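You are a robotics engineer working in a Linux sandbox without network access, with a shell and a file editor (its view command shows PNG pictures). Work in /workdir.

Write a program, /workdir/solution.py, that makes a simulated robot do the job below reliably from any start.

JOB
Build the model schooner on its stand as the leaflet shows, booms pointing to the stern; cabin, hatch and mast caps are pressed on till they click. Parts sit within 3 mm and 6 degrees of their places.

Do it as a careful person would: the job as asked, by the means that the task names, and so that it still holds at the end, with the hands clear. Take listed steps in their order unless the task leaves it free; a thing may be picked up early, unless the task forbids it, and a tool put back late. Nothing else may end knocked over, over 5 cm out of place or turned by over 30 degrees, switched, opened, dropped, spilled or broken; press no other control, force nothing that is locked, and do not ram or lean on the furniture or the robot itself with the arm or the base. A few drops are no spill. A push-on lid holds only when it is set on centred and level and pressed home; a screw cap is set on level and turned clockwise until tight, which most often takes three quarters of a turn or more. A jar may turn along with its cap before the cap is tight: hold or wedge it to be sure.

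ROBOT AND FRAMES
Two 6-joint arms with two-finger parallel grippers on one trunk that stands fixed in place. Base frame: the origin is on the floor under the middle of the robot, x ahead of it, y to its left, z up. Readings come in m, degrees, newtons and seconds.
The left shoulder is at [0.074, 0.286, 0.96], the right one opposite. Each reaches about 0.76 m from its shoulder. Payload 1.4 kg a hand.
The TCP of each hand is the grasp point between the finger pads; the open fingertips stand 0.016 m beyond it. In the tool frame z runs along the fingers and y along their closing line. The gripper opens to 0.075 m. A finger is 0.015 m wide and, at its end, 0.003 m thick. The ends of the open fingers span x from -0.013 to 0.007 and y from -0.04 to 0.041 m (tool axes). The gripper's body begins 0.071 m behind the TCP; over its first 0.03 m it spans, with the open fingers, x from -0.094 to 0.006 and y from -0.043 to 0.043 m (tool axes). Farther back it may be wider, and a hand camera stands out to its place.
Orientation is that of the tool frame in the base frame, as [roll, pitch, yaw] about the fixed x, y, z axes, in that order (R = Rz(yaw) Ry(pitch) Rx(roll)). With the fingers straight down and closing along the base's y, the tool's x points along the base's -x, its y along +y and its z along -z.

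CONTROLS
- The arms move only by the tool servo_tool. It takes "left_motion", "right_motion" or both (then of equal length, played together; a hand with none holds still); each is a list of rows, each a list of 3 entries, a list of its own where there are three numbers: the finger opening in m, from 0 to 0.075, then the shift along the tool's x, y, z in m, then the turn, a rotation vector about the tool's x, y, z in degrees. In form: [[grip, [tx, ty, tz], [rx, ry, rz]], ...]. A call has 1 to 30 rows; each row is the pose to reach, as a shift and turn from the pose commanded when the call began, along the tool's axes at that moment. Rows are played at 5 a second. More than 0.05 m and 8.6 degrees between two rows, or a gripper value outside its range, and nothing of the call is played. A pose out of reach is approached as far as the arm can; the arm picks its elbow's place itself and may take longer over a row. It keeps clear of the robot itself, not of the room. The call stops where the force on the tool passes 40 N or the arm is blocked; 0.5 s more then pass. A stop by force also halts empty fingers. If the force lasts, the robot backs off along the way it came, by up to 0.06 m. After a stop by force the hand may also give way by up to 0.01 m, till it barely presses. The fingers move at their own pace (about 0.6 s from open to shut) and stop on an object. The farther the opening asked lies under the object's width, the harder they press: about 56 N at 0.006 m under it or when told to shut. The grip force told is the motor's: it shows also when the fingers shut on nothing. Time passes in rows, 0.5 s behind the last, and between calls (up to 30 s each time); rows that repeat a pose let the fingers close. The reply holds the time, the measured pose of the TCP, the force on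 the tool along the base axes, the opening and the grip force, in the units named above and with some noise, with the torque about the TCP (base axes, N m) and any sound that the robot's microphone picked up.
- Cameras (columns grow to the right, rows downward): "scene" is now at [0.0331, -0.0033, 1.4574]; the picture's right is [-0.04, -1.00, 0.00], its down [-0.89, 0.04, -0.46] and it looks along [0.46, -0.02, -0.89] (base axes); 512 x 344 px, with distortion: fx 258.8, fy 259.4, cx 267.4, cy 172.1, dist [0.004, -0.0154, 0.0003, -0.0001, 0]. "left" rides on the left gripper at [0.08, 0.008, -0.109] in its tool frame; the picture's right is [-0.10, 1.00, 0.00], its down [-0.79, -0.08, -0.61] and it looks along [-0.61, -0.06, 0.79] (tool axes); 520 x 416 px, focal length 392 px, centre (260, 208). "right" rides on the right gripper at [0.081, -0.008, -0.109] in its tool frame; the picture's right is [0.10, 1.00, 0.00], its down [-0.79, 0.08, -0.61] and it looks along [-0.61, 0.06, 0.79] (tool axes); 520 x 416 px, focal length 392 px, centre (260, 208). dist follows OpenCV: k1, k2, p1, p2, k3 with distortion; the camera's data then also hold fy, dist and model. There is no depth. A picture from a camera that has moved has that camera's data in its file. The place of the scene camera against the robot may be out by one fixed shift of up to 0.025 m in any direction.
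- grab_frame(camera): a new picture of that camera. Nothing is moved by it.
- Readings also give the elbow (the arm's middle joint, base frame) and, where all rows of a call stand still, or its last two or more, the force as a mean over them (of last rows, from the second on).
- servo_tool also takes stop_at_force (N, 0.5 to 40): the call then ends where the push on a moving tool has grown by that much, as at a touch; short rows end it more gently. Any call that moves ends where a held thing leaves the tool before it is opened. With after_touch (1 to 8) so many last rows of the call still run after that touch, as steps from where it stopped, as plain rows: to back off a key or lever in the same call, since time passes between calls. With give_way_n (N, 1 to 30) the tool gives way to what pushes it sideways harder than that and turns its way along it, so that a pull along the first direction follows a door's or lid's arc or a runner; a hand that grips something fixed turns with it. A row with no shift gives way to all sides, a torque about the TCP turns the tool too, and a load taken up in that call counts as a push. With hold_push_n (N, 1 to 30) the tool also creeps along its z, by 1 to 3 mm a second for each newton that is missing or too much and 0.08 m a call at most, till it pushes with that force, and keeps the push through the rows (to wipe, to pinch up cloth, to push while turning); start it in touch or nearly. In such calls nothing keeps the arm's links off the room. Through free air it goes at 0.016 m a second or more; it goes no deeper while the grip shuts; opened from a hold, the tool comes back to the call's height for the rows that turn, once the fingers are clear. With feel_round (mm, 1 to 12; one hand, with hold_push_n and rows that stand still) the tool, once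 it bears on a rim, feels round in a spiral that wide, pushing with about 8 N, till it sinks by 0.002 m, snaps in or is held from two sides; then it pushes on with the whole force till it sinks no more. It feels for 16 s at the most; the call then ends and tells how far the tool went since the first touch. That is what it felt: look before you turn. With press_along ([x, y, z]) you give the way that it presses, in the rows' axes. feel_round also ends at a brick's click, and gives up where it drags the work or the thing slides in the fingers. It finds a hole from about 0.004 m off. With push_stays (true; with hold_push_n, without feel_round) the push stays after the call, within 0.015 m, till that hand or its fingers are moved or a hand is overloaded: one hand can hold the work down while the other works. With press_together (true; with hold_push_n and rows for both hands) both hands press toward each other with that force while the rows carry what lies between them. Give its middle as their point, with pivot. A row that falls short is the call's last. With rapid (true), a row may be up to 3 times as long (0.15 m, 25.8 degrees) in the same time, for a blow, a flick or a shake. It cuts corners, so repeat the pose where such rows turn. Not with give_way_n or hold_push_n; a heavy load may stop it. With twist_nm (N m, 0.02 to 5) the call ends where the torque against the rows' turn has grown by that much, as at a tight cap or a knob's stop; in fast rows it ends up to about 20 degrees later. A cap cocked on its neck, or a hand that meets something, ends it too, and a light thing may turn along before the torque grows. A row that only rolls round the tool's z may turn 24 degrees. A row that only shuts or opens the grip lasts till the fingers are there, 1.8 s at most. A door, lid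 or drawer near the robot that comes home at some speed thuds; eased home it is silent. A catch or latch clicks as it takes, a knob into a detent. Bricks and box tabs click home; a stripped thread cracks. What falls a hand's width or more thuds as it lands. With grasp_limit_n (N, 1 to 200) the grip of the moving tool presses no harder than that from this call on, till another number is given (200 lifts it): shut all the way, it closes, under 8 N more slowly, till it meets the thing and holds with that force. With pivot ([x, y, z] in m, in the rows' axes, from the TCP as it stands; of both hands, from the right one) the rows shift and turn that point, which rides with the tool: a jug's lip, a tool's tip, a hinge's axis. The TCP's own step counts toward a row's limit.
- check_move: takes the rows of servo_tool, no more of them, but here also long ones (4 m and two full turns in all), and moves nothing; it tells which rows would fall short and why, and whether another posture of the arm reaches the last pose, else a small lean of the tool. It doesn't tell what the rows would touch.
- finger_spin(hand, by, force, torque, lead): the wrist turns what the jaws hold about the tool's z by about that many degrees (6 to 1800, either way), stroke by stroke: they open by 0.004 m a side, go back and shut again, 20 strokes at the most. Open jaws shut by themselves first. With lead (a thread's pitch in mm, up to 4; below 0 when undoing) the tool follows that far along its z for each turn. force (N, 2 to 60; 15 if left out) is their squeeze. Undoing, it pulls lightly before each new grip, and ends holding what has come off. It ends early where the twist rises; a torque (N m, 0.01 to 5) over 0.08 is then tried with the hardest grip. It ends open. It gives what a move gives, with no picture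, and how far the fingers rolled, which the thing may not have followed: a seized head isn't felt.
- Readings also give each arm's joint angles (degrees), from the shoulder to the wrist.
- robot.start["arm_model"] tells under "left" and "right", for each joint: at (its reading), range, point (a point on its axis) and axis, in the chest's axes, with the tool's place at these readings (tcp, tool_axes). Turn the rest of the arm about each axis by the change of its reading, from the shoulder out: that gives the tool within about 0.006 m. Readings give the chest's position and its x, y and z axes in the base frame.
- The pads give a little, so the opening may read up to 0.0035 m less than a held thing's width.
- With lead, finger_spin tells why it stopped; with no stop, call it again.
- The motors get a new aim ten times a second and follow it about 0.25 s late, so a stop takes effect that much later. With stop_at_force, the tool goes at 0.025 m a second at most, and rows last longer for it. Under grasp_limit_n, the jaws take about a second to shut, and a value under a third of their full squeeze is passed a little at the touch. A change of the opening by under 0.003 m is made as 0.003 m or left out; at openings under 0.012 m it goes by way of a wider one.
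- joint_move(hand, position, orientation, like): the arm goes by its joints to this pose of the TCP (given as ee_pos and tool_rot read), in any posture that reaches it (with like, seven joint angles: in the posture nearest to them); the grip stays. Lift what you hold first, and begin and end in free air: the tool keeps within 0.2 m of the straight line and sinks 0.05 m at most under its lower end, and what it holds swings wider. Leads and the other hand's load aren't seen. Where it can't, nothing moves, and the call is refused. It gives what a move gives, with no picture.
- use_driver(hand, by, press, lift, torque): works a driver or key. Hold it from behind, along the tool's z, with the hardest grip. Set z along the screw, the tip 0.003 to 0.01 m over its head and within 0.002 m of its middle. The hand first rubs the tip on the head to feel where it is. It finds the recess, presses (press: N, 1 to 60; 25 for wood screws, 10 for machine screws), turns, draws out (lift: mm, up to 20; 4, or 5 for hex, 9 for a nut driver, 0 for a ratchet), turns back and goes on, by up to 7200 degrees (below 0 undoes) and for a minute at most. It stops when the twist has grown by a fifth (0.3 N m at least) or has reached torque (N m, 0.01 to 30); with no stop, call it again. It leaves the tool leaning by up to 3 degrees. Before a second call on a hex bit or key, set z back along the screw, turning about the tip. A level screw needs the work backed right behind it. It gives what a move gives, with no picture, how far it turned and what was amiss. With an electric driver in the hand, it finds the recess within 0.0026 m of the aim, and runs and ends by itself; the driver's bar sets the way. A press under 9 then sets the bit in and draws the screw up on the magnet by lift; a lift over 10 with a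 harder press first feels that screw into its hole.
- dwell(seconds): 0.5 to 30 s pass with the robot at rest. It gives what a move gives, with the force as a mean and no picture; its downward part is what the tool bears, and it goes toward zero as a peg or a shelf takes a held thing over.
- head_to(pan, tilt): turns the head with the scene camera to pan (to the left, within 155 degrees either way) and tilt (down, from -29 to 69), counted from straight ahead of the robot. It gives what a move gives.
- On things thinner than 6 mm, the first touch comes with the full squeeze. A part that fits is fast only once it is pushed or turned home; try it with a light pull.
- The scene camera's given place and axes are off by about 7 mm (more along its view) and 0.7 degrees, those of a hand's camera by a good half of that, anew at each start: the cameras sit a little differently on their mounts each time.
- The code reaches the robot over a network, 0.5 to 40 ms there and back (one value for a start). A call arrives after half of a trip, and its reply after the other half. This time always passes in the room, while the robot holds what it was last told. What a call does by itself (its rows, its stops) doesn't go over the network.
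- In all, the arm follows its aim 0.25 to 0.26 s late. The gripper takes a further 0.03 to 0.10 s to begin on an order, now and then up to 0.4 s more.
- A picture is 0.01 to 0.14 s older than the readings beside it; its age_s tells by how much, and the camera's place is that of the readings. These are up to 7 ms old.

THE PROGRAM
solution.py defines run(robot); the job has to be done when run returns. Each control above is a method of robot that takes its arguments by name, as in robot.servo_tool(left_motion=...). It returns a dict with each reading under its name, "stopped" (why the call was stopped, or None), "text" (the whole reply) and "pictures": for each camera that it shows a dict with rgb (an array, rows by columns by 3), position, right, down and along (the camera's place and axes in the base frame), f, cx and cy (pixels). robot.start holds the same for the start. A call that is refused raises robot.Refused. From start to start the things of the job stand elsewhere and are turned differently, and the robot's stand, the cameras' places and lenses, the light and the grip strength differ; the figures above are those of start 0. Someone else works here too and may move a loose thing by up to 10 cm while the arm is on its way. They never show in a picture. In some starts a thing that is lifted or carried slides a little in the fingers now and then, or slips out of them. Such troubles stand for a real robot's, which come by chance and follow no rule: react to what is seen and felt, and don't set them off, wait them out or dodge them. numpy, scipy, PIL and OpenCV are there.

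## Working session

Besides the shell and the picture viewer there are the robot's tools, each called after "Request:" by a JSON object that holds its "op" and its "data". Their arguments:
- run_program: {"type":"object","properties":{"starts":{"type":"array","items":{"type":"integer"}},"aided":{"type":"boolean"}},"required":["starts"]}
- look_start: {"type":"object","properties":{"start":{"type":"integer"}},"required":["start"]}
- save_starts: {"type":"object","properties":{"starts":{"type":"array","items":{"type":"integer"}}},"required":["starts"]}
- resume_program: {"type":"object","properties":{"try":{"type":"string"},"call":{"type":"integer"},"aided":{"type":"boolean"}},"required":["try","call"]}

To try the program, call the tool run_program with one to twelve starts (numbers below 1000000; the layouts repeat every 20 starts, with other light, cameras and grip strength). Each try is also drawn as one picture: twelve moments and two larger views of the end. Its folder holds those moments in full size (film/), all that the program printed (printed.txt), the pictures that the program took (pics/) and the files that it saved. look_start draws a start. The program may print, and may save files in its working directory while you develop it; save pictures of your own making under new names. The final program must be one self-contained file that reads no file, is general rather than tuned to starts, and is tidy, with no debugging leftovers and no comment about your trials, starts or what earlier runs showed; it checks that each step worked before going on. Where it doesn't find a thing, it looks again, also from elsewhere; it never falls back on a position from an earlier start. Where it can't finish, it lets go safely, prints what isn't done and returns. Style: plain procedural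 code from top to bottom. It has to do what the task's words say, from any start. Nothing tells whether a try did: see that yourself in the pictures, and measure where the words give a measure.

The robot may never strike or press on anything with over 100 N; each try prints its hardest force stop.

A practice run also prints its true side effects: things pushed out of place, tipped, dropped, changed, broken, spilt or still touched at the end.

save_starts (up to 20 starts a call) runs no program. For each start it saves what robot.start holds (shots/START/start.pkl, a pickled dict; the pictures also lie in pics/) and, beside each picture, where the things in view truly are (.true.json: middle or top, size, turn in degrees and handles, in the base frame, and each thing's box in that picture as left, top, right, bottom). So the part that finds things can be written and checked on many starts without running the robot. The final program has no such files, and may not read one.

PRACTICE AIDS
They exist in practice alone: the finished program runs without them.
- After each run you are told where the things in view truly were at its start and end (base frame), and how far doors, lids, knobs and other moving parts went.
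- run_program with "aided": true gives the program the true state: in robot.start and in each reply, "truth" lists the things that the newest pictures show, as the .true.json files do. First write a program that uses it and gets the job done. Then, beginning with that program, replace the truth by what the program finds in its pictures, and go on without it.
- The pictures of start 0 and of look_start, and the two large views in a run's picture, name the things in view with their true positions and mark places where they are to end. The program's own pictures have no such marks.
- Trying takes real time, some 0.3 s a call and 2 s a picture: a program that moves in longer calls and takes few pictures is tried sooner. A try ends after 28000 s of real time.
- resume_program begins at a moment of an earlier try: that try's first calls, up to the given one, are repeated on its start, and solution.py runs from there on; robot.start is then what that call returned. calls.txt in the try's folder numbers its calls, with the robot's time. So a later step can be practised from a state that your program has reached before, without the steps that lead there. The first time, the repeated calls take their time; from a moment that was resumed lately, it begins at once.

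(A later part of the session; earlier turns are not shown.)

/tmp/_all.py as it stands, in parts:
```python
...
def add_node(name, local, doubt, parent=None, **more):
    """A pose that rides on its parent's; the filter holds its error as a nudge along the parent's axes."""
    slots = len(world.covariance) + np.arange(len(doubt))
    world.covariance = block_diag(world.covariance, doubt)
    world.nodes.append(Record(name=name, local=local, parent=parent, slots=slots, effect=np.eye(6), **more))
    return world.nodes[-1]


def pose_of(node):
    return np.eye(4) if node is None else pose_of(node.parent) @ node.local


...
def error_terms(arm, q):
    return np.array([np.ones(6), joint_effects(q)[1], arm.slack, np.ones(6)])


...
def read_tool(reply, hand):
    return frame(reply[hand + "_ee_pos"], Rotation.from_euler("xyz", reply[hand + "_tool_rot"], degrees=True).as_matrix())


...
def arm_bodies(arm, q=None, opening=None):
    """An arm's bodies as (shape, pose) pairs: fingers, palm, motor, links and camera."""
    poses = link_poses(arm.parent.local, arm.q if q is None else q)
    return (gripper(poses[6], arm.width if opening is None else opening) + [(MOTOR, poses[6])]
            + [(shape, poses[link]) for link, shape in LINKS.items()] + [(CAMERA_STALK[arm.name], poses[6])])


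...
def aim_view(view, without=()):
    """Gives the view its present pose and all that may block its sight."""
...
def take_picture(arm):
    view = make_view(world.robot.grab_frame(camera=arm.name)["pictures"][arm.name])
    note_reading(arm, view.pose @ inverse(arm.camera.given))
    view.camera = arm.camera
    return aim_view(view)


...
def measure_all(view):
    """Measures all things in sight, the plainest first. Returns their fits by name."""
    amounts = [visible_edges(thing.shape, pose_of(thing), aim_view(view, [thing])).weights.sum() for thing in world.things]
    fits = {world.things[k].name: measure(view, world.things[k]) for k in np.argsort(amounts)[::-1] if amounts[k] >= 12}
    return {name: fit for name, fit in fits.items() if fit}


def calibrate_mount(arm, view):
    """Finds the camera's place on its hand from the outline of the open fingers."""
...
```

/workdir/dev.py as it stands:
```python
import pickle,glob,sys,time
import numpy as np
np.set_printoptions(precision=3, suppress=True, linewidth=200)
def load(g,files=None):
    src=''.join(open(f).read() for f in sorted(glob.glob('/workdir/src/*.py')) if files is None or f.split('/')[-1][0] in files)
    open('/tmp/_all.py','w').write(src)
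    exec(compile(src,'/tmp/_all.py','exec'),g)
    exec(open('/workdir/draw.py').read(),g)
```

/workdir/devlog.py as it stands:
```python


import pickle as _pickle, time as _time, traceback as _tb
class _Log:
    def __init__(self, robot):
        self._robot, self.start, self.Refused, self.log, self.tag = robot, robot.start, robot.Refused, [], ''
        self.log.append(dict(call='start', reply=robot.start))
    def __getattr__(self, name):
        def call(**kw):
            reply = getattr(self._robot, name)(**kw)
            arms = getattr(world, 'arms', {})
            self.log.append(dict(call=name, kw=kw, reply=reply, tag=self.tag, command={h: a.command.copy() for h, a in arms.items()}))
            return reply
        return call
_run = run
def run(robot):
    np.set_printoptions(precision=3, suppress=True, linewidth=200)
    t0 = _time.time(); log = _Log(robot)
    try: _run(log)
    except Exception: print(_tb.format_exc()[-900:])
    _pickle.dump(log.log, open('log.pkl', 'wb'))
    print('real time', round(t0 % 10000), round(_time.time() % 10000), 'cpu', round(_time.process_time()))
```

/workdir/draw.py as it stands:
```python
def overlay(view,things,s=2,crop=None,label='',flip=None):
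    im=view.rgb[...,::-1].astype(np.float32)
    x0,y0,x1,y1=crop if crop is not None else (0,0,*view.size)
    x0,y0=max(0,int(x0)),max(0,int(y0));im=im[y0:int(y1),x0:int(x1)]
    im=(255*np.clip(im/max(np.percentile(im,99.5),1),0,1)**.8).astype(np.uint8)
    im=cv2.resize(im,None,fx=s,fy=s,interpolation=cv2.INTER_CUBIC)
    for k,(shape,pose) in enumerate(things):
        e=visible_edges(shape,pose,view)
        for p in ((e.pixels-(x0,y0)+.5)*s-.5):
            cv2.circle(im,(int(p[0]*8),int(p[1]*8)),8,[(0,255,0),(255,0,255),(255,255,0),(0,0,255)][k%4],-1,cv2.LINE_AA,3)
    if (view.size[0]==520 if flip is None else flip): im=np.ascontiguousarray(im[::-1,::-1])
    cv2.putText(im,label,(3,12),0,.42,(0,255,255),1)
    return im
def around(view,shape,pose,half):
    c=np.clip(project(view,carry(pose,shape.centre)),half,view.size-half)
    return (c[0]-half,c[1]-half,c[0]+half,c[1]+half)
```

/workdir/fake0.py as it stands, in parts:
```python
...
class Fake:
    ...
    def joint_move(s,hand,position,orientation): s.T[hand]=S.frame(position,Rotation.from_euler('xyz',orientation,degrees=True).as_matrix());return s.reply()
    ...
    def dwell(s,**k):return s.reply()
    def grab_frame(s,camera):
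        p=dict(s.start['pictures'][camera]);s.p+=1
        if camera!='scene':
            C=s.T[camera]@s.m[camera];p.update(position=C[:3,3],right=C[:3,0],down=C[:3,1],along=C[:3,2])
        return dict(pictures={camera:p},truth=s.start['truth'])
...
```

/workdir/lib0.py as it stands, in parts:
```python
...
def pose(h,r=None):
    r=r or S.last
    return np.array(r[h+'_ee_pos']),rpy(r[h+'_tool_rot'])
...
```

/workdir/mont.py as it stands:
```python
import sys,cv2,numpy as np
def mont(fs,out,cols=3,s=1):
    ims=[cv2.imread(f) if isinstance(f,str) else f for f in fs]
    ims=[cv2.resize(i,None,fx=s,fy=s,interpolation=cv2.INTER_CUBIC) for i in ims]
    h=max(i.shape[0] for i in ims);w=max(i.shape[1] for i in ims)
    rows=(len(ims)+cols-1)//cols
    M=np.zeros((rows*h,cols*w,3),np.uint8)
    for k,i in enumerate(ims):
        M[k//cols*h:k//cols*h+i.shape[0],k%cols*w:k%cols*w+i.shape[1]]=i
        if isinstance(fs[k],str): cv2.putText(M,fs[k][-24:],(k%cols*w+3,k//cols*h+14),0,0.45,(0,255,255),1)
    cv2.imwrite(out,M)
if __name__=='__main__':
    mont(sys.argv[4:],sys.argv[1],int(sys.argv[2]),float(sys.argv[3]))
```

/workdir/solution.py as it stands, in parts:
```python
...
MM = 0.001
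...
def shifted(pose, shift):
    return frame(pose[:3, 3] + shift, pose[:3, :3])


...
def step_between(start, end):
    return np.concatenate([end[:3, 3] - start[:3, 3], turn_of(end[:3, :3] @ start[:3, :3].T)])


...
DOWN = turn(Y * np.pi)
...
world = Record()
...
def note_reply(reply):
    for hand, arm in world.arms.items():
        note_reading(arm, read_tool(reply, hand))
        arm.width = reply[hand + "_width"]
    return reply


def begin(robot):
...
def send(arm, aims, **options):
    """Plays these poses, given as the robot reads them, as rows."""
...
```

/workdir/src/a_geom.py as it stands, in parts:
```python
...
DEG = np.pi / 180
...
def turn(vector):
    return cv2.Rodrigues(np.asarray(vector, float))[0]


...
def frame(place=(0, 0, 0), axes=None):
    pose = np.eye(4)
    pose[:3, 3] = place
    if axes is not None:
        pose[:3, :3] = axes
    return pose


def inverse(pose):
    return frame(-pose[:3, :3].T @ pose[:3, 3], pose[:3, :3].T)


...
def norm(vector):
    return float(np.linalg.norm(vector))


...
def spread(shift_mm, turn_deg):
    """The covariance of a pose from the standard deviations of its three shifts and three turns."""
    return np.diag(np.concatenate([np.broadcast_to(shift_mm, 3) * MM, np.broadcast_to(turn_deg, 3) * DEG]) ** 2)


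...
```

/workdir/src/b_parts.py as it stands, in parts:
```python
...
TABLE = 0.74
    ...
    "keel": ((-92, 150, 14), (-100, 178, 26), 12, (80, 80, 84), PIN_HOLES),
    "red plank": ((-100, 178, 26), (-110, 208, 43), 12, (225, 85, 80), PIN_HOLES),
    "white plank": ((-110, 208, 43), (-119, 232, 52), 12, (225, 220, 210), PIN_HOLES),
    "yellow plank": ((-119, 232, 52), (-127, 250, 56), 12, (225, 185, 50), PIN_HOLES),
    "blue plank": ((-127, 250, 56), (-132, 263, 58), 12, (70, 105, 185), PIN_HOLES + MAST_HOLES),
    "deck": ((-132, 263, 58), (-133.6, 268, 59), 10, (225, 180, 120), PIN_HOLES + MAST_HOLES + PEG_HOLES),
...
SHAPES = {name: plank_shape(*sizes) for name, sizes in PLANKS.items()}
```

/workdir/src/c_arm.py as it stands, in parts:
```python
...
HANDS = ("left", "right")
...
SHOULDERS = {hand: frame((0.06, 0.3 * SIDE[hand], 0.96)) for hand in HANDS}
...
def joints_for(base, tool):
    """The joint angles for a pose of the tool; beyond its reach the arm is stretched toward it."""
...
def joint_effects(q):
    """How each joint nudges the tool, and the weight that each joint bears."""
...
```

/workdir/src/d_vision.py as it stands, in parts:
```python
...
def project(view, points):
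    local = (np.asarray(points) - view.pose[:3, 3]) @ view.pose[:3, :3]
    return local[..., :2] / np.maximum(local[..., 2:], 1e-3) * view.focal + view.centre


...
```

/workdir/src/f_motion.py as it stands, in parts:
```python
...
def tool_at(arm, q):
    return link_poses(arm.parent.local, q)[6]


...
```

Request:
{"op": "run_program", "data": {"starts": [16,9,3], "aided": true}}

```text
start 16: the program ran to its end; ended at 256 s after 138 calls; force stops 0; side effects: none; picture: runs/008_start16/film.png
truly, at the start (base frame, m): model stand middle [0.5, 0.105, 0.794], turned 82.0 degrees; black keel middle [0.321, 0.092, 0.746], turned -91.0 degrees; red hull plank middle [0.392, 0.007, 0.746], turned -83.0 degrees; white hull plank middle [0.619, 0.39, 0.746], turned -132.0 degrees; yellow hull plank middle [0.469, 0.401, 0.746], turned -88.0 degrees; blue hull plank middle [0.394, 0.348, 0.746], turned -89.0 degrees; model deck middle [0.28, 0.385, 0.745], turned -85.0 degrees; model helm middle [0.611, -0.118, 0.747], turned 166.0 degrees; model cask middle [0.386, -0.45, 0.747], turned 65.0 degrees; model cask middle [0.584, -0.044, 0.753], turned -9.0 degrees; model bowsprit middle [0.674, -0.275, 0.746], turned -4.0 degrees; model mast middle [0.555, -0.203, 0.817], turned -89.0 degrees; model mast middle [0.556, -0.258, 0.817], turned -89.0 degrees; large gaff sail middle [0.514, -0.235, 0.817], turned -95.0 degrees; small gaff sail middle [0.492, -0.336, 0.813], turned -89.0 degrees; model cabin middle [0.341, -0.226, 0.773], turned 82.0 degrees
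truly, at the end (base frame, m): model stand middle [0.5, 0.105, 0.794], turned 82.0 degrees; black keel middle [0.321, 0.092, 0.746], turned -91.0 degrees; red hull plank middle [0.392, 0.007, 0.746], turned -83.0 degrees; white hull plank middle [0.619, 0.39, 0.746], turned -132.0 degrees; yellow hull plank middle [0.469, 0.401, 0.746], turned -88.0 degrees; blue hull plank middle [0.394, 0.348, 0.746], turned -89.0 degrees; model deck middle [0.28, 0.385, 0.745], turned -85.0 degrees; model helm middle [0.611, -0.118, 0.747], turned 166.0 degrees; model cask middle [0.584, -0.044, 0.753], turned -9.0 degrees; model bowsprit middle [0.674, -0.275, 0.746], turned -4.0 degrees; jib sail middle [0.557, -0.338, 0.815], turned -89.0 degrees; model mast middle [0.555, -0.203, 0.817], turned -89.0 degrees; model mast middle [0.556, -0.258, 0.817], turned -89.0 degrees; large gaff sail middle [0.514, -0.235, 0.817], turned -95.0 degrees; small gaff sail middle [0.492, -0.336, 0.813], turned -89.0 degrees; model cabin middle [0.341, -0.226, 0.773], turned 82.0 degrees
17 ['cabin']
real time 1733 2019 cpu 5

start 9: the program ran to its end; ended at 247 s after 140 calls; force stops 0; side effects: none; picture: runs/008_start9/film.png
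truly, at the start (base frame, m): model stand middle [0.503, -0.097, 0.794], turned -59.0 degrees; black keel middle [0.291, -0.062, 0.746], turned -98.0 degrees; red hull plank middle [0.427, 0.1, 0.746], turned 10.0 degrees; white hull plank middle [0.596, 0.435, 0.746], turned 114.0 degrees; yellow hull plank middle [0.449, 0.304, 0.746], turned -84.0 degrees; blue hull plank middle [0.356, 0.334, 0.746], turned -88.0 degrees; model deck middle [0.256, 0.325, 0.745], turned -90.0 degrees; model cask middle [0.661, -0.217, 0.753], turned -59.0 degrees; model cask middle [0.476, -0.449, 0.753], turned -164.0 degrees; model bowsprit middle [0.365, -0.115, 0.746], turned 103.0 degrees; jib sail middle [0.588, -0.383, 0.815], turned -84.0 degrees; model mast middle [0.574, -0.248, 0.817], turned -84.0 degrees; model mast middle [0.579, -0.302, 0.817], turned -84.0 degrees; large gaff sail middle [0.48, -0.298, 0.817], turned -86.0 degrees; small gaff sail middle [0.523, -0.386, 0.813], turned -84.0 degrees; model cabin middle [0.273, -0.237, 0.759], turned 170.0 degrees
truly, at the end (base frame, m): model stand middle [0.503, -0.097, 0.794], turned -59.0 degrees; black keel middle [0.291, -0.062, 0.746], turned -98.0 degrees; red hull plank middle [0.427, 0.1, 0.746], turned 10.0 degrees; white hull plank middle [0.596, 0.435, 0.746], turned 114.0 degrees; yellow hull plank middle [0.449, 0.304, 0.746], turned -84.0 degrees; blue hull plank middle [0.356, 0.334, 0.746], turned -88.0 degrees; model deck middle [0.256, 0.325, 0.745], turned -90.0 degrees; model cask middle [0.661, -0.217, 0.753], turned -59.0 degrees; model bowsprit middle [0.365, -0.115, 0.746], turned 103.0 degrees; jib sail middle [0.588, -0.383, 0.815], turned -84.0 degrees; model mast middle [0.574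, -0.248, 0.817], turned -84.0 degrees; model mast middle [0.579, -0.302, 0.817], turned -84.0 degrees; large gaff sail middle [0.48, -0.298, 0.817], turned -86.0 degrees; small gaff sail middle [0.523, -0.386, 0.813], turned -84.0 degrees; model cabin middle [0.273, -0.237, 0.759], turned 170.0 degrees; cargo hatch middle [0.284, -0.43, 0.746], turned -177.0 degrees
17 ['hatch']
real time 1733 2017 cpu 5

start 3: the program ran to its end; ended at 241 s after 140 calls; force stops 0; side effects: none; picture: runs/008_start3/film.png
truly, at the start (base frame, m): model stand middle [0.536, 0.023, 0.794], turned 14.0 degrees; black keel middle [0.266, 0.216, 0.746], turned -77.0 degrees; red hull plank middle [0.369, 0.127, 0.746], turned -87.0 degrees; white hull plank middle [0.6, 0.337, 0.746], turned -80.0 degrees; yellow hull plank middle [0.448, 0.473, 0.746], turned -97.0 degrees; blue hull plank middle [0.323, 0.431, 0.746], turned -77.0 degrees; model deck middle [0.208, 0.456, 0.745], turned -84.0 degrees; model helm middle [0.426, -0.074, 0.747], turned 69.0 degrees; model cask middle [0.428, 0.136, 0.753], turned -75.0 degrees; model cask middle [0.662, -0.238, 0.753], turned -117.0 degrees; model bowsprit middle [0.329, 0.082, 0.745], turned 71.0 degrees; jib sail middle [0.567, -0.24, 0.815], turned -83.0 degrees; model mast middle [0.551, -0.105, 0.817], turned -83.0 degrees; model mast middle [0.557, -0.16, 0.817], turned -83.0 degrees; large gaff sail middle [0.519, -0.142, 0.817], turned -76.0 degrees; small gaff sail middle [0.502, -0.244, 0.813], turned -83.0 degrees
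truly, at the end (base frame, m): model stand middle [0.536, 0.023, 0.794], turned 14.0 degrees; black keel middle [0.266, 0.216, 0.746], turned -77.0 degrees; red hull plank middle [0.369, 0.127, 0.746], turned -87.0 degrees; white hull plank middle [0.6, 0.337, 0.746], turned -80.0 degrees; yellow hull plank middle [0.448, 0.473, 0.746], turned -97.0 degrees; blue hull plank middle [0.323, 0.431, 0.746], turned -77.0 degrees; model deck middle [0.208, 0.456, 0.745], turned -84.0 degrees; model helm middle [0.426, -0.074, 0.747], turned 69.0 degrees; model cask middle [0.428, 0.136, 0.753], turned -75.0 degrees; model bowsprit middle [0.329, 0.082, 0.745], turned 71.0 degrees; jib sail middle [0.567, -0.24, 0.815], turned -83.0 degrees; model mast middle [0.551, -0.105, 0.817], turned -83.0 degrees; model mast middle [0.557, -0.16, 0.817], turned -83.0 degrees; large gaff sail middle [0.519, -0.142, 0.817], turned -76.0 degrees; small gaff sail middle [0.502, -0.244, 0.813], turned -83.0 degrees; model cabin middle [0.351, -0.117, 0.773], turned -71.0 degrees
16 []
real time 1732 2009 cpu 4
```

```bash
cd /workdir
cat > t7.py <<'E'
import dev;dev.load(globals());from dev import *
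np.set_printoptions(precision=2)
for s in (16,9,3):
    L=pickle.load(open(f'runs/008_start{s}/log.pkl','rb'));rows={h:[] for h in HANDS}
    for l in L:
        if l['call'] in('servo_tool','dwell'):
            for h in HANDS:
                if l['call']=='dwell' and h=='left':
                    if s==16:print('dwell',(joints_for(SHOULDERS[h],read_tool(l['reply'],h))-q0)/DEG)
                elif h+'_motion' in l['kw']:
                    r=l['kw'][h+'_motion'];C=l['command'][h]@frame(r[-1][1],turn(np.radians(r[-1][2])))
                    qc=joints_for(SHOULDERS[h],C);q=joints_for(SHOULDERS[h],read_tool(l['reply'],h))
                    if l['tag']=='friction':
                        if 'q0' not in dir() or s0!=s:q0=qc;s0=s
                        if s==16:print((qc-q0)/DEG,(q-q0)/DEG,(qc-q)/DEG)
                    elif r[-1]==r[-2:][0] and len(r)>4:
                        qp=joints_for(SHOULDERS[h],l['command'][h]@frame(r[-4][1],turn(np.radians(r[-4][2]))))
                        rows[h].append((qc-q,qc-qp,joint_effects(q)[1]))
    for h in HANDS:
        e,d,tau=(np.array([r[k] for r in rows[h]]) for k in range(3));o=[]
        for j in range(6):
            m=abs(d[:,j])>.3*DEG;A=np.c_[np.ones(len(e)),np.sign(d[:,j]),(tau[:,j]-tau[:,j].mean())*(0<j<4)][m];c=np.linalg.lstsq(A,e[m,j]/DEG,rcond=None)[0];o.append([*c,(e[m,j]/DEG-A@c).std()])
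        print(s,h,len(e));print(np.array(o).T)
E
python t7.py
```

```text
[0. 0. 0. 0. 0. 0.] [-0.26  0.03 -0.27  1.43 -0.13  0.9 ] [ 0.26 -0.03  0.27 -1.43  0.13 -0.9 ]
[0.25 0.25 0.25 0.25 0.25 0.25] [-0.15  0.15 -0.29  1.36  0.05  1.  ] [ 0.4   0.1   0.54 -1.11  0.2  -0.75]
[0.5 0.5 0.5 0.5 0.5 0.5] [ 0.3   0.54 -0.1   1.16 -0.04  1.24] [ 0.2  -0.04  0.6  -0.66  0.54 -0.74]
[0.75 0.75 0.75 0.75 0.75 0.75] [ 0.37  0.83 -0.04  1.34  0.18  1.3 ] [ 0.38 -0.08  0.79 -0.59  0.57 -0.55]
[1. 1. 1. 1. 1. 1.] [0.56 1.11 0.52 1.54 0.34 1.38] [ 0.44 -0.11  0.48 -0.54  0.66 -0.38]
[1.25 1.25 1.25 1.25 1.25 1.25] [0.56 1.18 0.89 1.46 0.87 1.57] [ 0.69  0.07  0.36 -0.21  0.38 -0.32]
[1.5 1.5 1.5 1.5 1.5 1.5] [0.91 1.43 1.1  1.8  0.84 1.8 ] [ 0.59  0.07  0.4  -0.3   0.66 -0.3 ]
[1.25 1.25 1.25 1.25 1.25 1.25] [0.78 1.47 0.99 2.07 0.81 1.87] [ 0.47 -0.22  0.26 -0.82  0.44 -0.62]
[1. 1. 1. 1. 1. 1.] [0.59 1.46 0.92 2.06 0.85 1.59] [ 0.41 -0.46  0.08 -1.06  0.15 -0.59]
[0.75 0.75 0.75 0.75 0.75 0.75] [0.48 1.41 0.75 1.76 0.72 1.58] [ 0.27 -0.66  0.   -1.01  0.03 -0.83]
[0.5 0.5 0.5 0.5 0.5 0.5] [0.08 1.36 0.54 1.52 0.72 1.29] [ 0.42 -0.86 -0.04 -1.02 -0.22 -0.79]
[0.25 0.25 0.25 0.25 0.25 0.25] [-0.06  1.08  0.52  0.98  0.43  1.27] [ 0.31 -0.83 -0.27 -0.73 -0.18 -1.02]
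[ 0.  0.  0.  0. -0.  0.] [-0.4   0.8   0.39  0.54  0.19  0.95] [ 0.4  -0.8  -0.39 -0.54 -0.19 -0.95]
[-0.25 -0.25 -0.25 -0.25 -0.25 -0.25] [-0.53  0.78 -0.26  0.67 -0.14  0.93] [ 0.28 -1.03  0.01 -0.92 -0.11 -1.18]
[-0.5 -0.5 -0.5 -0.5 -0.5 -0.5] [-0.69  0.21 -0.27  0.3  -0.38  0.79] [ 0.19 -0.71 -0.23 -0.8  -0.12 -1.29]
[-0.75 -0.75 -0.75 -0.75 -0.75 -0.75] [-0.85  0.04 -0.44  0.16 -0.93  0.35] [ 0.1  -0.79 -0.31 -0.91  0.18 -1.1 ]
[-1. -1. -1. -1. -1. -1.] [-1.04 -0.13 -0.78 -0.29 -1.18  0.28] [ 0.04 -0.87 -0.22 -0.71  0.18 -1.28]
[-1.25 -1.25 -1.25 -1.25 -1.25 -1.25] [-1.52 -0.26 -1.1  -0.34 -1.13 -0.07] [ 0.27 -0.99 -0.15 -0.91 -0.12 -1.18]
[-1.5 -1.5 -1.5 -1.5 -1.5 -1.5] [-1.44 -0.31 -1.43 -0.46 -1.77  0.03] [-0.06 -1.19 -0.07 -1.04  0.27 -1.53]
[-1.25 -1.25 -1.25 -1.25 -1.25 -1.25] [-1.38 -0.35 -1.45 -0.7  -1.7  -0.11] [ 0.13 -0.9   0.2  -0.55  0.45 -1.14]
[-1. -1. -1. -1. -1. -1.] [-1.27 -0.34 -1.52 -0.42 -1.63 -0.11] [ 0.27 -0.66  0.52 -0.58  0.63 -0.89]
[-0.75 -0.75 -0.75 -0.75 -0.75 -0.75] [-1.14 -0.3  -1.53 -0.33 -1.46 -0.08] [ 0.39 -0.45  0.78 -0.42  0.71 -0.67]
[-0.5 -0.5 -0.5 -0.5 -0.5 -0.5] [-0.8  -0.33 -1.24 -0.11 -1.09  0.25] [ 0.3  -0.17  0.74 -0.39  0.59 -0.75]
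[-0.25 -0.25 -0.25 -0.25 -0.25 -0.25] [-0.55 -0.23 -0.93  0.24 -0.75  0.47] [ 0.3  -0.02  0.68 -0.49  0.5  -0.72]
[-0.  0. -0.  0.  0. -0.] [-0.5   0.15 -0.64  0.52 -0.5   0.49] [ 0.5  -0.15  0.64 -0.52  0.5  -0.49]
dwell [-0.39  0.13 -0.61  0.49 -0.61  0.6 ]
dwell [-0.39  0.13 -0.61  0.49 -0.61  0.6 ]
dwell [-0.39  0.13 -0.61  0.49 -0.61  0.6 ]
[-0.88 -0.85 -0.68  1.19 -0.63 -0.68] [-0.96  0.03 -0.84  1.9  -0.85  0.41] [ 0.08 -0.87  0.16 -0.71  0.22 -1.09]
[ 0.68 -0.67 -0.92  1.24  0.78 -0.81] [ 0.31  0.04 -1.36  2.07  0.34  0.29] [ 0.36 -0.71  0.44 -0.83  0.44 -1.1 ]
[-0.91  1.13 -1.13 -0.72 -1.11 -0.58] [-0.88  1.04 -1.35  0.33 -1.25  0.22] [-0.04  0.09  0.22 -1.05  0.15 -0.8 ]
[0.69 1.13 0.94 1.21 0.9  0.86] [ 0.33  1.55 -0.06  1.99  0.39  1.44] [ 0.36 -0.42  1.   -0.77  0.51 -0.58]
[ 1.25  1.12  0.66  0.53 -0.68  0.58] [ 0.87  1.55  0.03  1.23 -0.82  1.3 ] [ 0.38 -0.43  0.62 -0.7   0.14 -0.72]
[-1.28  0.89 -1.02 -0.87  1.03  0.59] [-1.39  1.44 -0.97  0.28  0.36  1.37] [ 0.11 -0.55 -0.05 -1.15  0.67 -0.78]
[ 1.06  0.92  0.72  0.67 -0.75  0.51] [ 0.71  1.45  0.31  0.94 -0.92  1.43] [ 0.36 -0.53  0.41 -0.26  0.17 -0.92]
[-0.65 -1.07 -1.24  1.29  0.92 -0.74] [-0.78  0.23 -0.91  1.45  0.4   0.49] [ 0.13 -1.3  -0.32 -0.16  0.52 -1.23]
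[-1.2   1.11  0.75  0.64 -0.97  0.69] [-1.41  0.67  0.71  0.93 -0.83  1.13] [ 0.2   0.44  0.04 -0.29 -0.14 -0.44]
[-0.66  1.2   1.23  0.65 -0.83  0.96] [-1.18  0.97  1.26  1.08 -0.92  1.64] [ 0.52  0.23 -0.03 -0.43  0.09 -0.67]
16 left 13
[[ 0.03 -0.06  0.07 -0.17  0.02 -0.22]
 [ 0.1   0.51  0.41  0.31  0.42  0.6 ]
 [ 0.    0.01 -0.11  0.09  0.    0.  ]
 [ 0.17  0.3   0.27  0.35  0.18  0.38]]
16 right 27
[[ 0.    0.13 -0.12 -0.07  0.08 -0.03]
 [ 0.16  0.55  0.28  0.19  0.39  0.25]
 [ 0.   -0.01  0.03 -0.38  0.    0.  ]
 [ 0.15  0.26  0.35  0.33  0.21  0.21]]
9 left 11
[[-0.06  0.14 -0.11 -0.05 -0.01 -0.06]
 [ 0.13  0.34  0.24  0.11  0.17  0.22]
 [ 0.   -0.    0.1  -0.29  0.    0.  ]
 [ 0.22  0.2   0.27  0.19  0.17  0.16]]
9 right 32
[[ 0.03 -0.    0.   -0.02 -0.   -0.03]
 [ 0.17  0.7   0.38  0.35  0.35  0.25]
 [ 0.   -0.03  0.04 -0.15  0.    0.  ]
 [ 0.18  0.19  0.3   0.31  0.22  0.21]]
3 left 24
[[-0.01 -0.02 -0.05  0.01  0.    0.05]
 [ 0.2   0.57  0.32  0.36  0.37  0.34]
 [ 0.   -0.05  0.05 -0.04  0.    0.  ]
 [ 0.14  0.17  0.19  0.22  0.13  0.21]]
3 right 17
[[ 0.08 -0.05 -0.05 -0.    0.03  0.17]
 [ 0.2   0.53  0.29  0.17  0.41  0.41]
 [ 0.   -0.02  0.11 -0.24  0.    0.  ]
 [ 0.14  0.24  0.38  0.39  0.21  0.28]]
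```

```bash
cd /workdir && cat > exp4.py <<'E'
def sync(arm,T):
    r=note_reply(world.robot.joint_move(hand=arm.name,position=T[:3,3].tolist(),orientation=Rotation.from_matrix(T[:3,:3]).as_euler('xyz',degrees=True).tolist()));arm.command=T;return r
def run(robot):
    begin(robot);L=world.arms['left']
    T=frame([.40,.12,.90],turn(Y*-15*DEG)@DOWN)
    def show(n,r,ref=None):
        d=step_between(T if ref is None else ref,read_tool(r,'left'));print(n,r['clock'],(d[:3]/MM).round(1),(d[3:]/DEG).round(1),(L.reading/DEG).round(2))
    show('jm',sync(L,T));show('dw',note_reply(robot.dwell(seconds=1)))
    for k in range(8): show('z1',send(L,[T]))
    for k in range(6): show('z6',send(L,[T]*6));show('  dw',note_reply(robot.dwell(seconds=.5)))
    for k in range(5): show('jm',sync(L,T))
    for k in range(1,9): P=shifted(T,Y*k*.5*MM);show('jm y',sync(L,P),P)
    for k in range(9,17): P=shifted(T,Y*k*.5*MM);show('sv y',send(L,[P]*2),P)
    for k in range(5):
        send(L,[shifted(T,Z*z*MM) for z in(10,20,20)])
        show('down',send(L,[shifted(T,Z*z*MM) for z in(16,12,8,4,2,0,0)]))
    for k in range(5):
        send(L,[shifted(T,Z*z*MM) for z in(10,20,20)])
        show('downF',send(L,[shifted(T,Z*z*MM) for z in(16,12,8,4,2,0,0)],stop_at_force=30))
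    for k in range(5):
        sync(L,shifted(T,Z*.02));show('downJ',sync(L,T))
    print(robot.check_move(left_motion=[[.075,[0,0,.001],[0,0,0]]])['text'])
E
cat src/*.py exp4.py devlog.py > solution.py
```

```text
(no output)
```

Request:
{"op": "run_program", "data": {"starts": [7]}}

```text
start 7: the program ran to its end; ended at 79 s after 74 calls; force stops 0; side effects: none; picture: runs/009_start7/film.png
truly, at the start (base frame, m): model stand middle [0.504, 0.087, 0.794], turned -29.0 degrees; black keel middle [0.388, -0.088, 0.746], turned 153.0 degrees; red hull plank middle [0.217, -0.111, 0.746], turned 93.0 degrees; yellow hull plank middle [0.397, 0.322, 0.746], turned -88.0 degrees; blue hull plank middle [0.324, 0.334, 0.746], turned -88.0 degrees; model deck middle [0.223, 0.269, 0.745], turned -101.0 degrees; model helm middle [0.49, -0.025, 0.747], turned -62.0 degrees; model cask middle [0.45, -0.121, 0.765], turned -76.0 degrees; model bowsprit middle [0.278, 0.088, 0.746], turned 93.0 degrees; jib sail middle [0.49, -0.387, 0.815], turned -88.0 degrees; model mast middle [0.485, -0.252, 0.817], turned -88.0 degrees; model mast middle [0.487, -0.307, 0.817], turned -88.0 degrees; large gaff sail middle [0.31, -0.276, 0.817], turned -87.0 degrees; small gaff sail middle [0.425, -0.386, 0.813], turned -88.0 degrees; model cabin middle [0.304, -0.153, 0.749], turned 89.0 degrees; cargo hatch middle [0.186, -0.243, 0.746], turned -82.0 degrees
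truly, at the end (base frame, m): model stand middle [0.504, 0.087, 0.794], turned -29.0 degrees; black keel middle [0.388, -0.088, 0.746], turned 153.0 degrees; red hull plank middle [0.217, -0.111, 0.746], turned 93.0 degrees; white hull plank middle [0.665, 0.353, 0.746], turned 140.0 degrees; yellow hull plank middle [0.397, 0.322, 0.746], turned -88.0 degrees; blue hull plank middle [0.324, 0.334, 0.746], turned -88.0 degrees; model deck middle [0.223, 0.269, 0.745], turned -101.0 degrees; model helm middle [0.49, -0.025, 0.747], turned -62.0 degrees; model cask middle [0.45, -0.121, 0.765], turned -76.0 degrees; model bowsprit middle [0.278, 0.088, 0.746], turned 93.0 degrees; jib sail middle [0.49, -0.387, 0.815], turned -88.0 degrees; model mast middle [0.485, -0.252, 0.817], turned -88.0 degrees; model mast middle [0.487, -0.307, 0.817], turned -88.0 degrees; large gaff sail middle [0.31, -0.276, 0.817], turned -87.0 degrees; small gaff sail middle [0.425, -0.386, 0.813], turned -88.0 degrees; model cabin middle [0.304, -0.153, 0.749], turned 89.0 degrees
.0 [ 0.8 -2.3  1.6] [-0.4 -0.2 -0. ] [-27.81  22.51   4.61  49.2    6.69 -27.05]
jm y 31.7 [-0.6 -1.7 -0.1] [-0.2  0.1 -0.1] [-27.78  22.54   4.94  49.18   6.7  -26.96]
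jm y 32.4 [-0.5 -1.9 -0.1] [-0.2  0.1 -0.2] [-27.73  22.52   4.97  49.16   6.67 -26.82]
jm y 33.1 [-0.5 -2.5 -0.1] [-0.2  0.1 -0.2] [-27.74  22.53   4.95  49.16   6.67 -26.83]
jm y 33.9 [-0.7 -1.5 -1.1] [ 0.   0.3 -0.1] [-27.59  22.63   5.02  49.24   6.73 -26.72]
sv y 34.8 [-0.7 -2.  -1. ] [ 0.   0.2 -0.1] [-27.61  22.55   5.13  49.14   6.78 -26.73]
sv y 35.7 [-0.5 -1.  -1.3] [ 0.   0.3 -0.1] [-27.38  22.53   5.22  49.13   6.68 -26.51]
sv y 36.6 [-0.5 -1.5 -1.3] [ 0.   0.3 -0.1] [-27.38  22.53   5.22  49.13   6.68 -26.51]
sv y 37.5 [-0.5 -2.  -1.3] [ 0.   0.3 -0.1] [-27.38  22.53   5.22  49.13   6.68 -26.51]
sv y 38.4 [ 0.5 -1.1 -1.3] [0.1 0.3 0. ] [-27.16  22.62   5.09  49.2    6.74 -26.4 ]
sv y 39.4 [ 0.5 -1.6 -1.3] [0.1 0.3 0. ] [-27.16  22.62   5.09  49.2    6.74 -26.4 ]
sv y 40.3 [ 0.1 -1.6 -1.8] [ 0.1  0.4 -0.1] [-27.1   22.59   5.24  49.15   6.66 -26.26]
sv y 41.2 [-1.1 -1.3 -3. ] [ 0.2  0.5 -0. ] [-27.1   22.47   5.68  48.96   6.71 -26.26]
down 44.2 [0.3 0.1 1.9] [-0.2  0.  -0.3] [-27.83  22.59   4.41  49.56   6.71 -26.81]
down 47.3 [ 0.9 -0.5  3. ] [-0.3 -0.2 -0.3] [-27.87  22.51   4.28  49.54   6.72 -26.82]
down 50.3 [0.6 0.1 2.6] [-0.3 -0.1 -0.2] [-27.79  22.49   4.39  49.54   6.68 -26.85]
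down 53.3 [ 0.9 -0.3  3. ] [-0.3 -0.2 -0.2] [-27.84  22.49   4.31  49.54   6.74 -26.89]
down 56.4 [ 0.6 -0.5  2.9] [-0.3 -0.1 -0.3] [-27.87  22.54   4.26  49.63   6.68 -26.83]
downF 59.4 [ 0.9 -0.4  3.3] [-0.3 -0.2 -0.2] [-27.85  22.49   4.24  49.61   6.75 -26.9 ]
downF 62.4 [ 1.1 -0.6  3.6] [-0.4 -0.3 -0.2] [-27.85  22.41   4.29  49.51   6.7  -26.88]
downF 65.5 [ 0.2 -0.2  2.6] [-0.3 -0.1 -0.3] [-27.85  22.45   4.46  49.52   6.68 -26.82]
downF 68.5 [ 0.8 -0.5  3.1] [-0.3 -0.2 -0.3] [-27.87  22.49   4.29  49.56   6.73 -26.83]
downF 71.5 [0.  0.  1.7] [-0.3 -0.1 -0.3] [-27.84  22.43   4.69  49.3    6.67 -26.81]
downJ 73.1 [ 1.8 -0.8  3.9] [-0.4 -0.3 -0.2] [-27.83  22.55   4.03  49.63   6.69 -26.86]
downJ 74.6 [ 1.2 -0.7  3.6] [-0.4 -0.3 -0.2] [-27.85  22.44   4.25  49.52   6.7  -26.89]
downJ 76.1 [ 1.  -0.7  3.1] [-0.3 -0.2 -0.2] [-27.89  22.55   4.2   49.6    6.75 -26.94]
downJ 77.6 [ 1.1 -0.3  2.7] [-0.4 -0.3 -0.2] [-27.81  22.42   4.48  49.3    6.69 -26.84]
downJ 79.1 [ 1.4 -0.8  3.3] [-0.4 -0.3 -0.2] [-27.85  22.5    4.23  49.47   6.7  -26.89]
every row is in reach
real time 2103 2189 cpu 1
```

```bash
cd /workdir && head -52 runs/009_start7/printed.txt
```

```text
jm 0.9 [ 1.  -2.4  2.8] [-0.5 -0.3 -0. ] [-28.06  22.58   4.23  49.39   6.71 -27.28]
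dw 2.5 [ 1.5 -1.5  2.7] [-0.5 -0.3  0.1] [-27.9   22.59   4.25  49.36   6.7  -27.22]
z1 3.2 [ 1.5 -1.5  2.7] [-0.5 -0.3  0.1] [-27.9   22.59   4.25  49.36   6.7  -27.22]
z1 3.9 [ 1.5 -1.5  2.7] [-0.5 -0.3  0.1] [-27.9   22.59   4.25  49.36   6.7  -27.22]
z1 4.6 [ 1.5 -1.5  2.7] [-0.5 -0.3  0.1] [-27.9   22.59   4.25  49.36   6.7  -27.22]
z1 5.3 [ 1.5 -1.5  2.7] [-0.5 -0.3  0.1] [-27.9   22.59   4.25  49.36   6.7  -27.22]
z1 6.0 [ 1.5 -1.5  2.7] [-0.5 -0.3  0.1] [-27.9   22.59   4.25  49.36   6.7  -27.22]
z1 6.8 [ 1.5 -1.5  2.7] [-0.5 -0.3  0.1] [-27.9   22.59   4.25  49.36   6.7  -27.22]
z1 7.5 [ 1.5 -1.5  2.7] [-0.5 -0.3  0.1] [-27.9   22.59   4.25  49.36   6.7  -27.22]
z1 8.2 [ 1.5 -1.5  2.7] [-0.5 -0.3  0.1] [-27.9   22.59   4.25  49.36   6.7  -27.22]
z6 9.9 [ 1.5 -1.5  2.7] [-0.5 -0.3  0.1] [-27.9   22.59   4.25  49.36   6.7  -27.22]
  dw 10.9 [ 1.5 -1.5  2.7] [-0.5 -0.3  0.1] [-27.9   22.59   4.25  49.36   6.7  -27.22]
z6 12.6 [ 1.5 -1.5  2.7] [-0.5 -0.3  0.1] [-27.9   22.59   4.25  49.36   6.7  -27.22]
  dw 13.6 [ 1.5 -1.5  2.7] [-0.5 -0.3  0.1] [-27.9   22.59   4.25  49.36   6.7  -27.22]
z6 15.4 [ 1.5 -1.5  2.7] [-0.5 -0.3  0.1] [-27.9   22.59   4.25  49.36   6.7  -27.22]
  dw 16.4 [ 1.5 -1.5  2.7] [-0.5 -0.3  0.1] [-27.9   22.59   4.25  49.36   6.7  -27.22]
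z6 18.1 [ 1.5 -1.5  2.7] [-0.5 -0.3  0.1] [-27.9   22.59   4.25  49.36   6.7  -27.22]
  dw 19.1 [ 1.5 -1.5  2.7] [-0.5 -0.3  0.1] [-27.9   22.59   4.25  49.36   6.7  -27.22]
z6 20.8 [ 1.5 -1.5  2.7] [-0.5 -0.3  0.1] [-27.9   22.59   4.25  49.36   6.7  -27.22]
  dw 21.8 [ 1.5 -1.5  2.7] [-0.5 -0.3  0.1] [-27.9   22.59   4.25  49.36   6.7  -27.22]
z6 23.5 [ 1.5 -1.5  2.7] [-0.5 -0.3  0.1] [-27.9   22.59   4.25  49.36   6.7  -27.22]
  dw 24.5 [ 1.5 -1.5  2.7] [-0.5 -0.3  0.1] [-27.9   22.59   4.25  49.36   6.7  -27.22]
jm 25.2 [ 1.5 -1.5  2.7] [-0.5 -0.3  0.1] [-27.9   22.59   4.25  49.36   6.7  -27.22]
jm 26.0 [ 1.5 -1.5  2.7] [-0.5 -0.3  0.1] [-27.9   22.59   4.25  49.36   6.7  -27.22]
jm 26.7 [ 1.5 -1.5  2.7] [-0.5 -0.3  0.1] [-27.9   22.59   4.25  49.36   6.7  -27.22]
jm 27.4 [ 1.5 -1.5  2.7] [-0.5 -0.3  0.1] [-27.9   22.59   4.25  49.36   6.7  -27.22]
jm 28.1 [ 1.5 -1.5  2.7] [-0.5 -0.3  0.1] [-27.9   22.59   4.25  49.36   6.7  -27.22]
jm y 28.8 [ 1.5 -2.   2.7] [-0.5 -0.3  0.1] [-27.9   22.59   4.25  49.36   6.7  -27.22]
jm y 29.6 [ 0.8 -1.3  1.6] [-0.4 -0.2 -0. ] [-27.81  22.51   4.61  49.2    6.69 -27.05]
jm y 30.3 [ 0.8 -1.8  1.6] [-0.4 -0.2 -0. ] [-27.81  22.51   4.61  49.2    6.69 -27.05]
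jm y 31.0 [ 0.8 -2.3  1.6] [-0.4 -0.2 -0. ] [-27.81  22.51   4.61  49.2    6.69 -27.05]
jm y 31.7 [-0.6 -1.7 -0.1] [-0.2  0.1 -0.1] [-27.78  22.54   4.94  49.18   6.7  -26.96]
jm y 32.4 [-0.5 -1.9 -0.1] [-0.2  0.1 -0.2] [-27.73  22.52   4.97  49.16   6.67 -26.82]
jm y 33.1 [-0.5 -2.5 -0.1] [-0.2  0.1 -0.2] [-27.74  22.53   4.95  49.16   6.67 -26.83]
jm y 33.9 [-0.7 -1.5 -1.1] [ 0.   0.3 -0.1] [-27.59  22.63   5.02  49.24   6.73 -26.72]
sv y 34.8 [-0.7 -2.  -1. ] [ 0.   0.2 -0.1] [-27.61  22.55   5.13  49.14   6.78 -26.73]
sv y 35.7 [-0.5 -1.  -1.3] [ 0.   0.3 -0.1] [-27.38  22.53   5.22  49.13   6.68 -26.51]
sv y 36.6 [-0.5 -1.5 -1.3] [ 0.   0.3 -0.1] [-27.38  22.53   5.22  49.13   6.68 -26.51]
sv y 37.5 [-0.5 -2.  -1.3] [ 0.   0.3 -0.1] [-27.38  22.53   5.22  49.13   6.68 -26.51]
sv y 38.4 [ 0.5 -1.1 -1.3] [0.1 0.3 0. ] [-27.16  22.62   5.09  49.2    6.74 -26.4 ]
sv y 39.4 [ 0.5 -1.6 -1.3] [0.1 0.3 0. ] [-27.16  22.62   5.09  49.2    6.74 -26.4 ]
sv y 40.3 [ 0.1 -1.6 -1.8] [ 0.1  0.4 -0.1] [-27.1   22.59   5.24  49.15   6.66 -26.26]
sv y 41.2 [-1.1 -1.3 -3. ] [ 0.2  0.5 -0. ] [-27.1   22.47   5.68  48.96   6.71 -26.26]
down 44.2 [0.3 0.1 1.9] [-0.2  0.  -0.3] [-27.83  22.59   4.41  49.56   6.71 -26.81]
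down 47.3 [ 0.9 -0.5  3. ] [-0.3 -0.2 -0.3] [-27.87  22.51   4.28  49.54   6.72 -26.82]
down 50.3 [0.6 0.1 2.6] [-0.3 -0.1 -0.2] [-27.79  22.49   4.39  49.54   6.68 -26.85]
down 53.3 [ 0.9 -0.3  3. ] [-0.3 -0.2 -0.2] [-27.84  22.49   4.31  49.54   6.74 -26.89]
down 56.4 [ 0.6 -0.5  2.9] [-0.3 -0.1 -0.3] [-27.87  22.54   4.26  49.63   6.68 -26.83]
downF 59.4 [ 0.9 -0.4  3.3] [-0.3 -0.2 -0.2] [-27.85  22.49   4.24  49.61   6.75 -26.9 ]
downF 62.4 [ 1.1 -0.6  3.6] [-0.4 -0.3 -0.2] [-27.85  22.41   4.29  49.51   6.7  -26.88]
downF 65.5 [ 0.2 -0.2  2.6] [-0.3 -0.1 -0.3] [-27.85  22.45   4.46  49.52   6.68 -26.82]
downF 68.5 [ 0.8 -0.5  3.1] [-0.3 -0.2 -0.3] [-27.87  22.49   4.29  49.56   6.73 -26.83]
```

```bash
cd /workdir
cat > replay.py <<'E'
import dev;dev.load(globals());from dev import *
from mont import mont
NAMES={'black keel':'keel','red hull plank':'red plank','white hull plank':'white plank','yellow hull plank':'yellow plank','blue hull plank':'blue plank','model deck':'deck','model stand':'stand'}
def truths(L):
    T={}
    for l in L:
        for t in l['reply'].get('truth') or []: T.setdefault((t['name'],tuple(np.round(t['centre'],2))),t)
    return list(T.values())
def replay(path,verbose=False,use=NAMES):
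    L=pickle.load(open(path+'/log.pkl','rb'));begin(Record(start=L[0]['reply']));T=truths(L);out=[]
    for t in T:
        n=use.get(t['name'])
        if n in SHAPES:
            sh=SHAPES[n];R=turn(Z*t['yaw']*DEG);p=np.array(t['centre'])-R@sh.centre;p[2]=TABLE
            world.things.append(add_node(n,frame(p,R),spread((1,1,.05),(.03,.03,.6)),shape=sh))
    for l in L[1:]:
        if l['call']=='grab_frame':
            h=l['kw']['camera']
            if h=='scene':continue
            a=world.arms[h];world.robot.grab_frame=lambda camera:l['reply'];v=take_picture(a)
            if l['tag']=='mount': calibrate_mount(a,v)
            before=pose_of(a);fits=measure_all(v);d=step_between(before,pose_of(a))
            if verbose: print(len(out),h,l['tag'][-8:],(d[:3]/MM).round(1),(d[3:]/DEG).round(1),{n[:3]:(round(float(f.support),2),int(f.surprise)) for n,f in fits.items()})
            aim_view(v);v.tag=l['tag'];v.hand=h;v.reading=a.reading;v.slack=a.slack;v.own=arm_bodies(a)[:3];v.fits=fits;out.append(v)
        else: note_reply(l['reply'])
    for v in out:
        a=world.arms[v.hand];v.pose0=v.pose
        if not any(f.good for f in v.fits.values()):
            a.slack=v.slack;e=a.errors.copy();e[3]=0;v.pose=tool_at(a,v.reading+(e*error_terms(a,v.reading)).sum(0))@a.camera.local
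            M=v.pose@inverse(v.pose0);v.own=[(s,M@p) for s,p in v.own]
        v.blockers=v.own
    return out,T
if __name__=='__main__':
    out,T=replay(sys.argv[1],True)
    for a in world.arms.values(): print(a.errors/DEG,(a.parent.local[:3,3]-SHOULDERS[a.name][:3,3])/MM)
E
python replay.py runs/008_start3 | cut -c1-190
```

```text
0 left mount [0. 0. 0.] [0. 0. 0.] {}
1 right mount [0. 0. 0.] [0. 0. 0.] {}
2 right del helm [ 0.9 12.6 -1.1] [ 0.2 -1.4  3.9] {'red': (0.77, 2)}
3 left del cask [-0.2  5.2  1.6] [ 0.6  0.2 -1.2] {'red': (0.72, 0)}
4 left del cask [ 0.5  0.1 -0.4] [-0.1 -0.6  0.1] {'red': (0.76, 0)}
5 left del cask [ 0.   1.3 -1.4] [-0.1  1.2 -0.1] {'whi': (0.79, 4), 'red': (0.66, 0), 'yel': (0.46, 0)}
6 left del cask [ 1.1 -0.9  0.7] [-0.3 -0.3 -0. ] {'red': (0.62, 1), 'kee': (0.52, 0)}
7 left del cask [-0.4 -1.2  1.2] [0.1 0.3 0.2] {'red': (0.59, 4), 'kee': (0.57, 0)}
8 left bowsprit [-0.3  0.9 -0.2] [0.1 0.  0. ] {'red': (0.7, 0)}
9 left bowsprit [-0.4  1.9 -0.8] [ 0.3  0.1 -0. ] {'red': (0.63, 3), 'kee': (0.56, 0)}
10 left bowsprit [ 0.6 -0.9 -0.7] [-0.1 -0.1 -0.2] {'red': (0.68, 2), 'kee': (0.44, 1)}
11 left bowsprit [-0.7 -0.  -0.9] [-0.   0.2  0.2] {'red': (0.66, 2), 'kee': (0.62, 1)}
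12 left bowsprit [-1.8 -0.  -1.6] [0.1 0.3 0.2] {'red': (0.7, 6), 'kee': (0.52, 0)}
13 right jib sail [0. 0. 0.] [0. 0. 0.] {}
14 right jib sail [0. 0. 0.] [0. 0. 0.] {}
15 right jib sail [  3.2 -13.9   1.3] [-2.1 -0.2 -1.9] {'whi': (0.64, 9)}
16 right jib sail [0.9 1.  0.7] [ 0.7 -1.4  0.1] {'yel': (0.5, 1), 'whi': (0.49, 3), 'kee': (0.47, 1), 'dec': (0.32, 0), 'red': (0.56, 4)}
17 right del mast [ 0.1 -1.1  0.1] [-0.4 -0.1  0. ] {'red': (0.7, 1)}
18 right del mast [ 0.1 -2.4 -0.4] [-0.6  0.2  0. ] {'red': (0.85, 4)}
19 right del mast [0. 0. 0.] [0. 0. 0.] {}
20 right del mast [0. 0. 0.] [0. 0. 0.] {}
21 right aff sail [0. 0. 0.] [0. 0. 0.] {}
22 right aff sail [-0.9  3.8 -1.6] [0.1 0.4 0.6] {'red': (0.64, 5), 'kee': (0.58, 0)}
23 right aff sail [0.6 0.9 1.2] [ 0.1 -0.1  0.3] {'whi': (0.57, 1)}
24 right aff sail [0. 0. 0.] [0. 0. 0.] {}
25 right aff sail [0. 0. 0.] [0. 0. 0.] {}
26 right aff sail [-1.8  2.   4. ] [ 0.3 -0.3  0.3] {'whi': (0.48, 14)}
27 right aff sail [0.1 1.6 0.9] [-0.1 -0.2  0.3] {'whi': (0.51, 2), 'yel': (0.58, 1)}
28 right aff sail [0. 0. 0.] [0. 0. 0.] {}
29 left ack keel [ 2.3 -0.7 -0.5] [-0.  -0.3  0.4] {'kee': (0.56, 4), 'dec': (0.68, 1), 'red': (0.72, 4), 'blu': (0.78, 0)}
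30 left ack keel [-0.1 -2.2  0.2] [-0.3  0.2 -0.1] {'kee': (0.51, 6), 'red': (0.66, 8)}
31 left ack keel [-0.4  0.1 -0.1] [ 0.2 -0.   0.2] {'dec': (0.69, 3), 'blu': (0.75, 1), 'yel': (0.73, 0), 'kee': (0.49, 2), 'red': (0.66, 1)}
32 left ll plank [ 0.7 -0.2 -0.7] [-0.  -0.2  0.1] {'red': (0.68, 0), 'kee': (0.61, 2), 'yel': (0.76, 0), 'whi': (0.84, 0), 'blu': (0.7, 0)}
33 left ll plank [-1.5 -1.  -1. ] [-0.1  0.3 -0.1] {'red': (0.69, 3), 'kee': (0.47, 0)}
34 left ll plank [ 0.4 -0.9  0.8] [-0.4 -0.1 -0.1] {'red': (0.61, 5), 'kee': (0.58, 1)}
35 left ll plank [ 0.3 -1.1  0.5] [-0.3 -0.1 -0.1] {'whi': (0.72, 4), 'yel': (0.89, 2)}
36 left ll plank [ 0.4 -0.1  0.5] [-0.1 -0.1  0. ] {'whi': (0.77, 0)}
37 left ll plank [-0.  -1.3 -0.4] [-0.2  0.1 -0.2] {'whi': (0.76, 2)}
38 left del deck [-0.2 -0.  -1.4] [-0.2 -0.2  0.3] {'dec': (0.71, 6), 'blu': (0.6, 1)}
39 left del deck [ 0.4 -0.5  0. ] [-0.1 -0.  -0. ] {'dec': (0.59, 1), 'blu': (0.76, 2)}
40 left del deck [-0.1  0.2 -0.5] [-0.1 -0.  -0.1] {'dec': (0.6, 3), 'blu': (0.83, 0)}
[[ 0.429  0.509  0.693 -0.316 -0.962  1.552]
 [ 0.     0.003  0.089  0.661  1.769  0.027]
 [-0.075 -0.02  -0.019 -0.015  0.017 -0.017]
 [ 0.     0.001  0.    -0.001 -0.     0.002]] [6.138 0.111 5.418]
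[[ 1.064 -0.647 -1.151 -1.057 -1.947 -3.848]
 [ 0.     0.028  0.067 -0.225  0.896 -0.681]
 [ 0.12  -0.003 -0.012 -0.016 -0.011 -0.07 ]
 [ 0.    -0.    -0.    -0.    -0.    -0.   ]] [-7.766  1.152 -3.425]
```

```bash
cd /workdir && cat > t8.py <<'E'
from replay import *
A={}
for s in (16,9,3):
    A[s]=replay(f'runs/008_start{s}')
    for v in A[s][0]: v.camera=None
pickle.dump(A,open('v/A.pkl','wb'))
E
python t8.py; cat > t9.py <<'E'
from replay import *
A=pickle.load(open('v/A.pkl','rb'));ims=[];half=int(sys.argv[2]);sc=float(sys.argv[3])
for s in A:
    for i,v in enumerate(A[s][0]):
        if any(k in v.tag for k in sys.argv[1].split(',')):
            ts=[t for t in A[s][1] if t['name']==v.tag]
            c=min((project(v,np.array(t['centre'])) for t in ts),key=lambda p:norm(p-(260,130)))
            c=np.clip(c,half,v.size-half).astype(int)
            ims.append(overlay(v,[],sc,(*(c-half),*(c+half)),f'{s}:{i}'))
print(len(ims));mont(ims[:int(sys.argv[5])],'v/a.png',int(sys.argv[4]))
E
python t9.py helm,bowsprit,cask 62 2 7 35
```

```text
27
```

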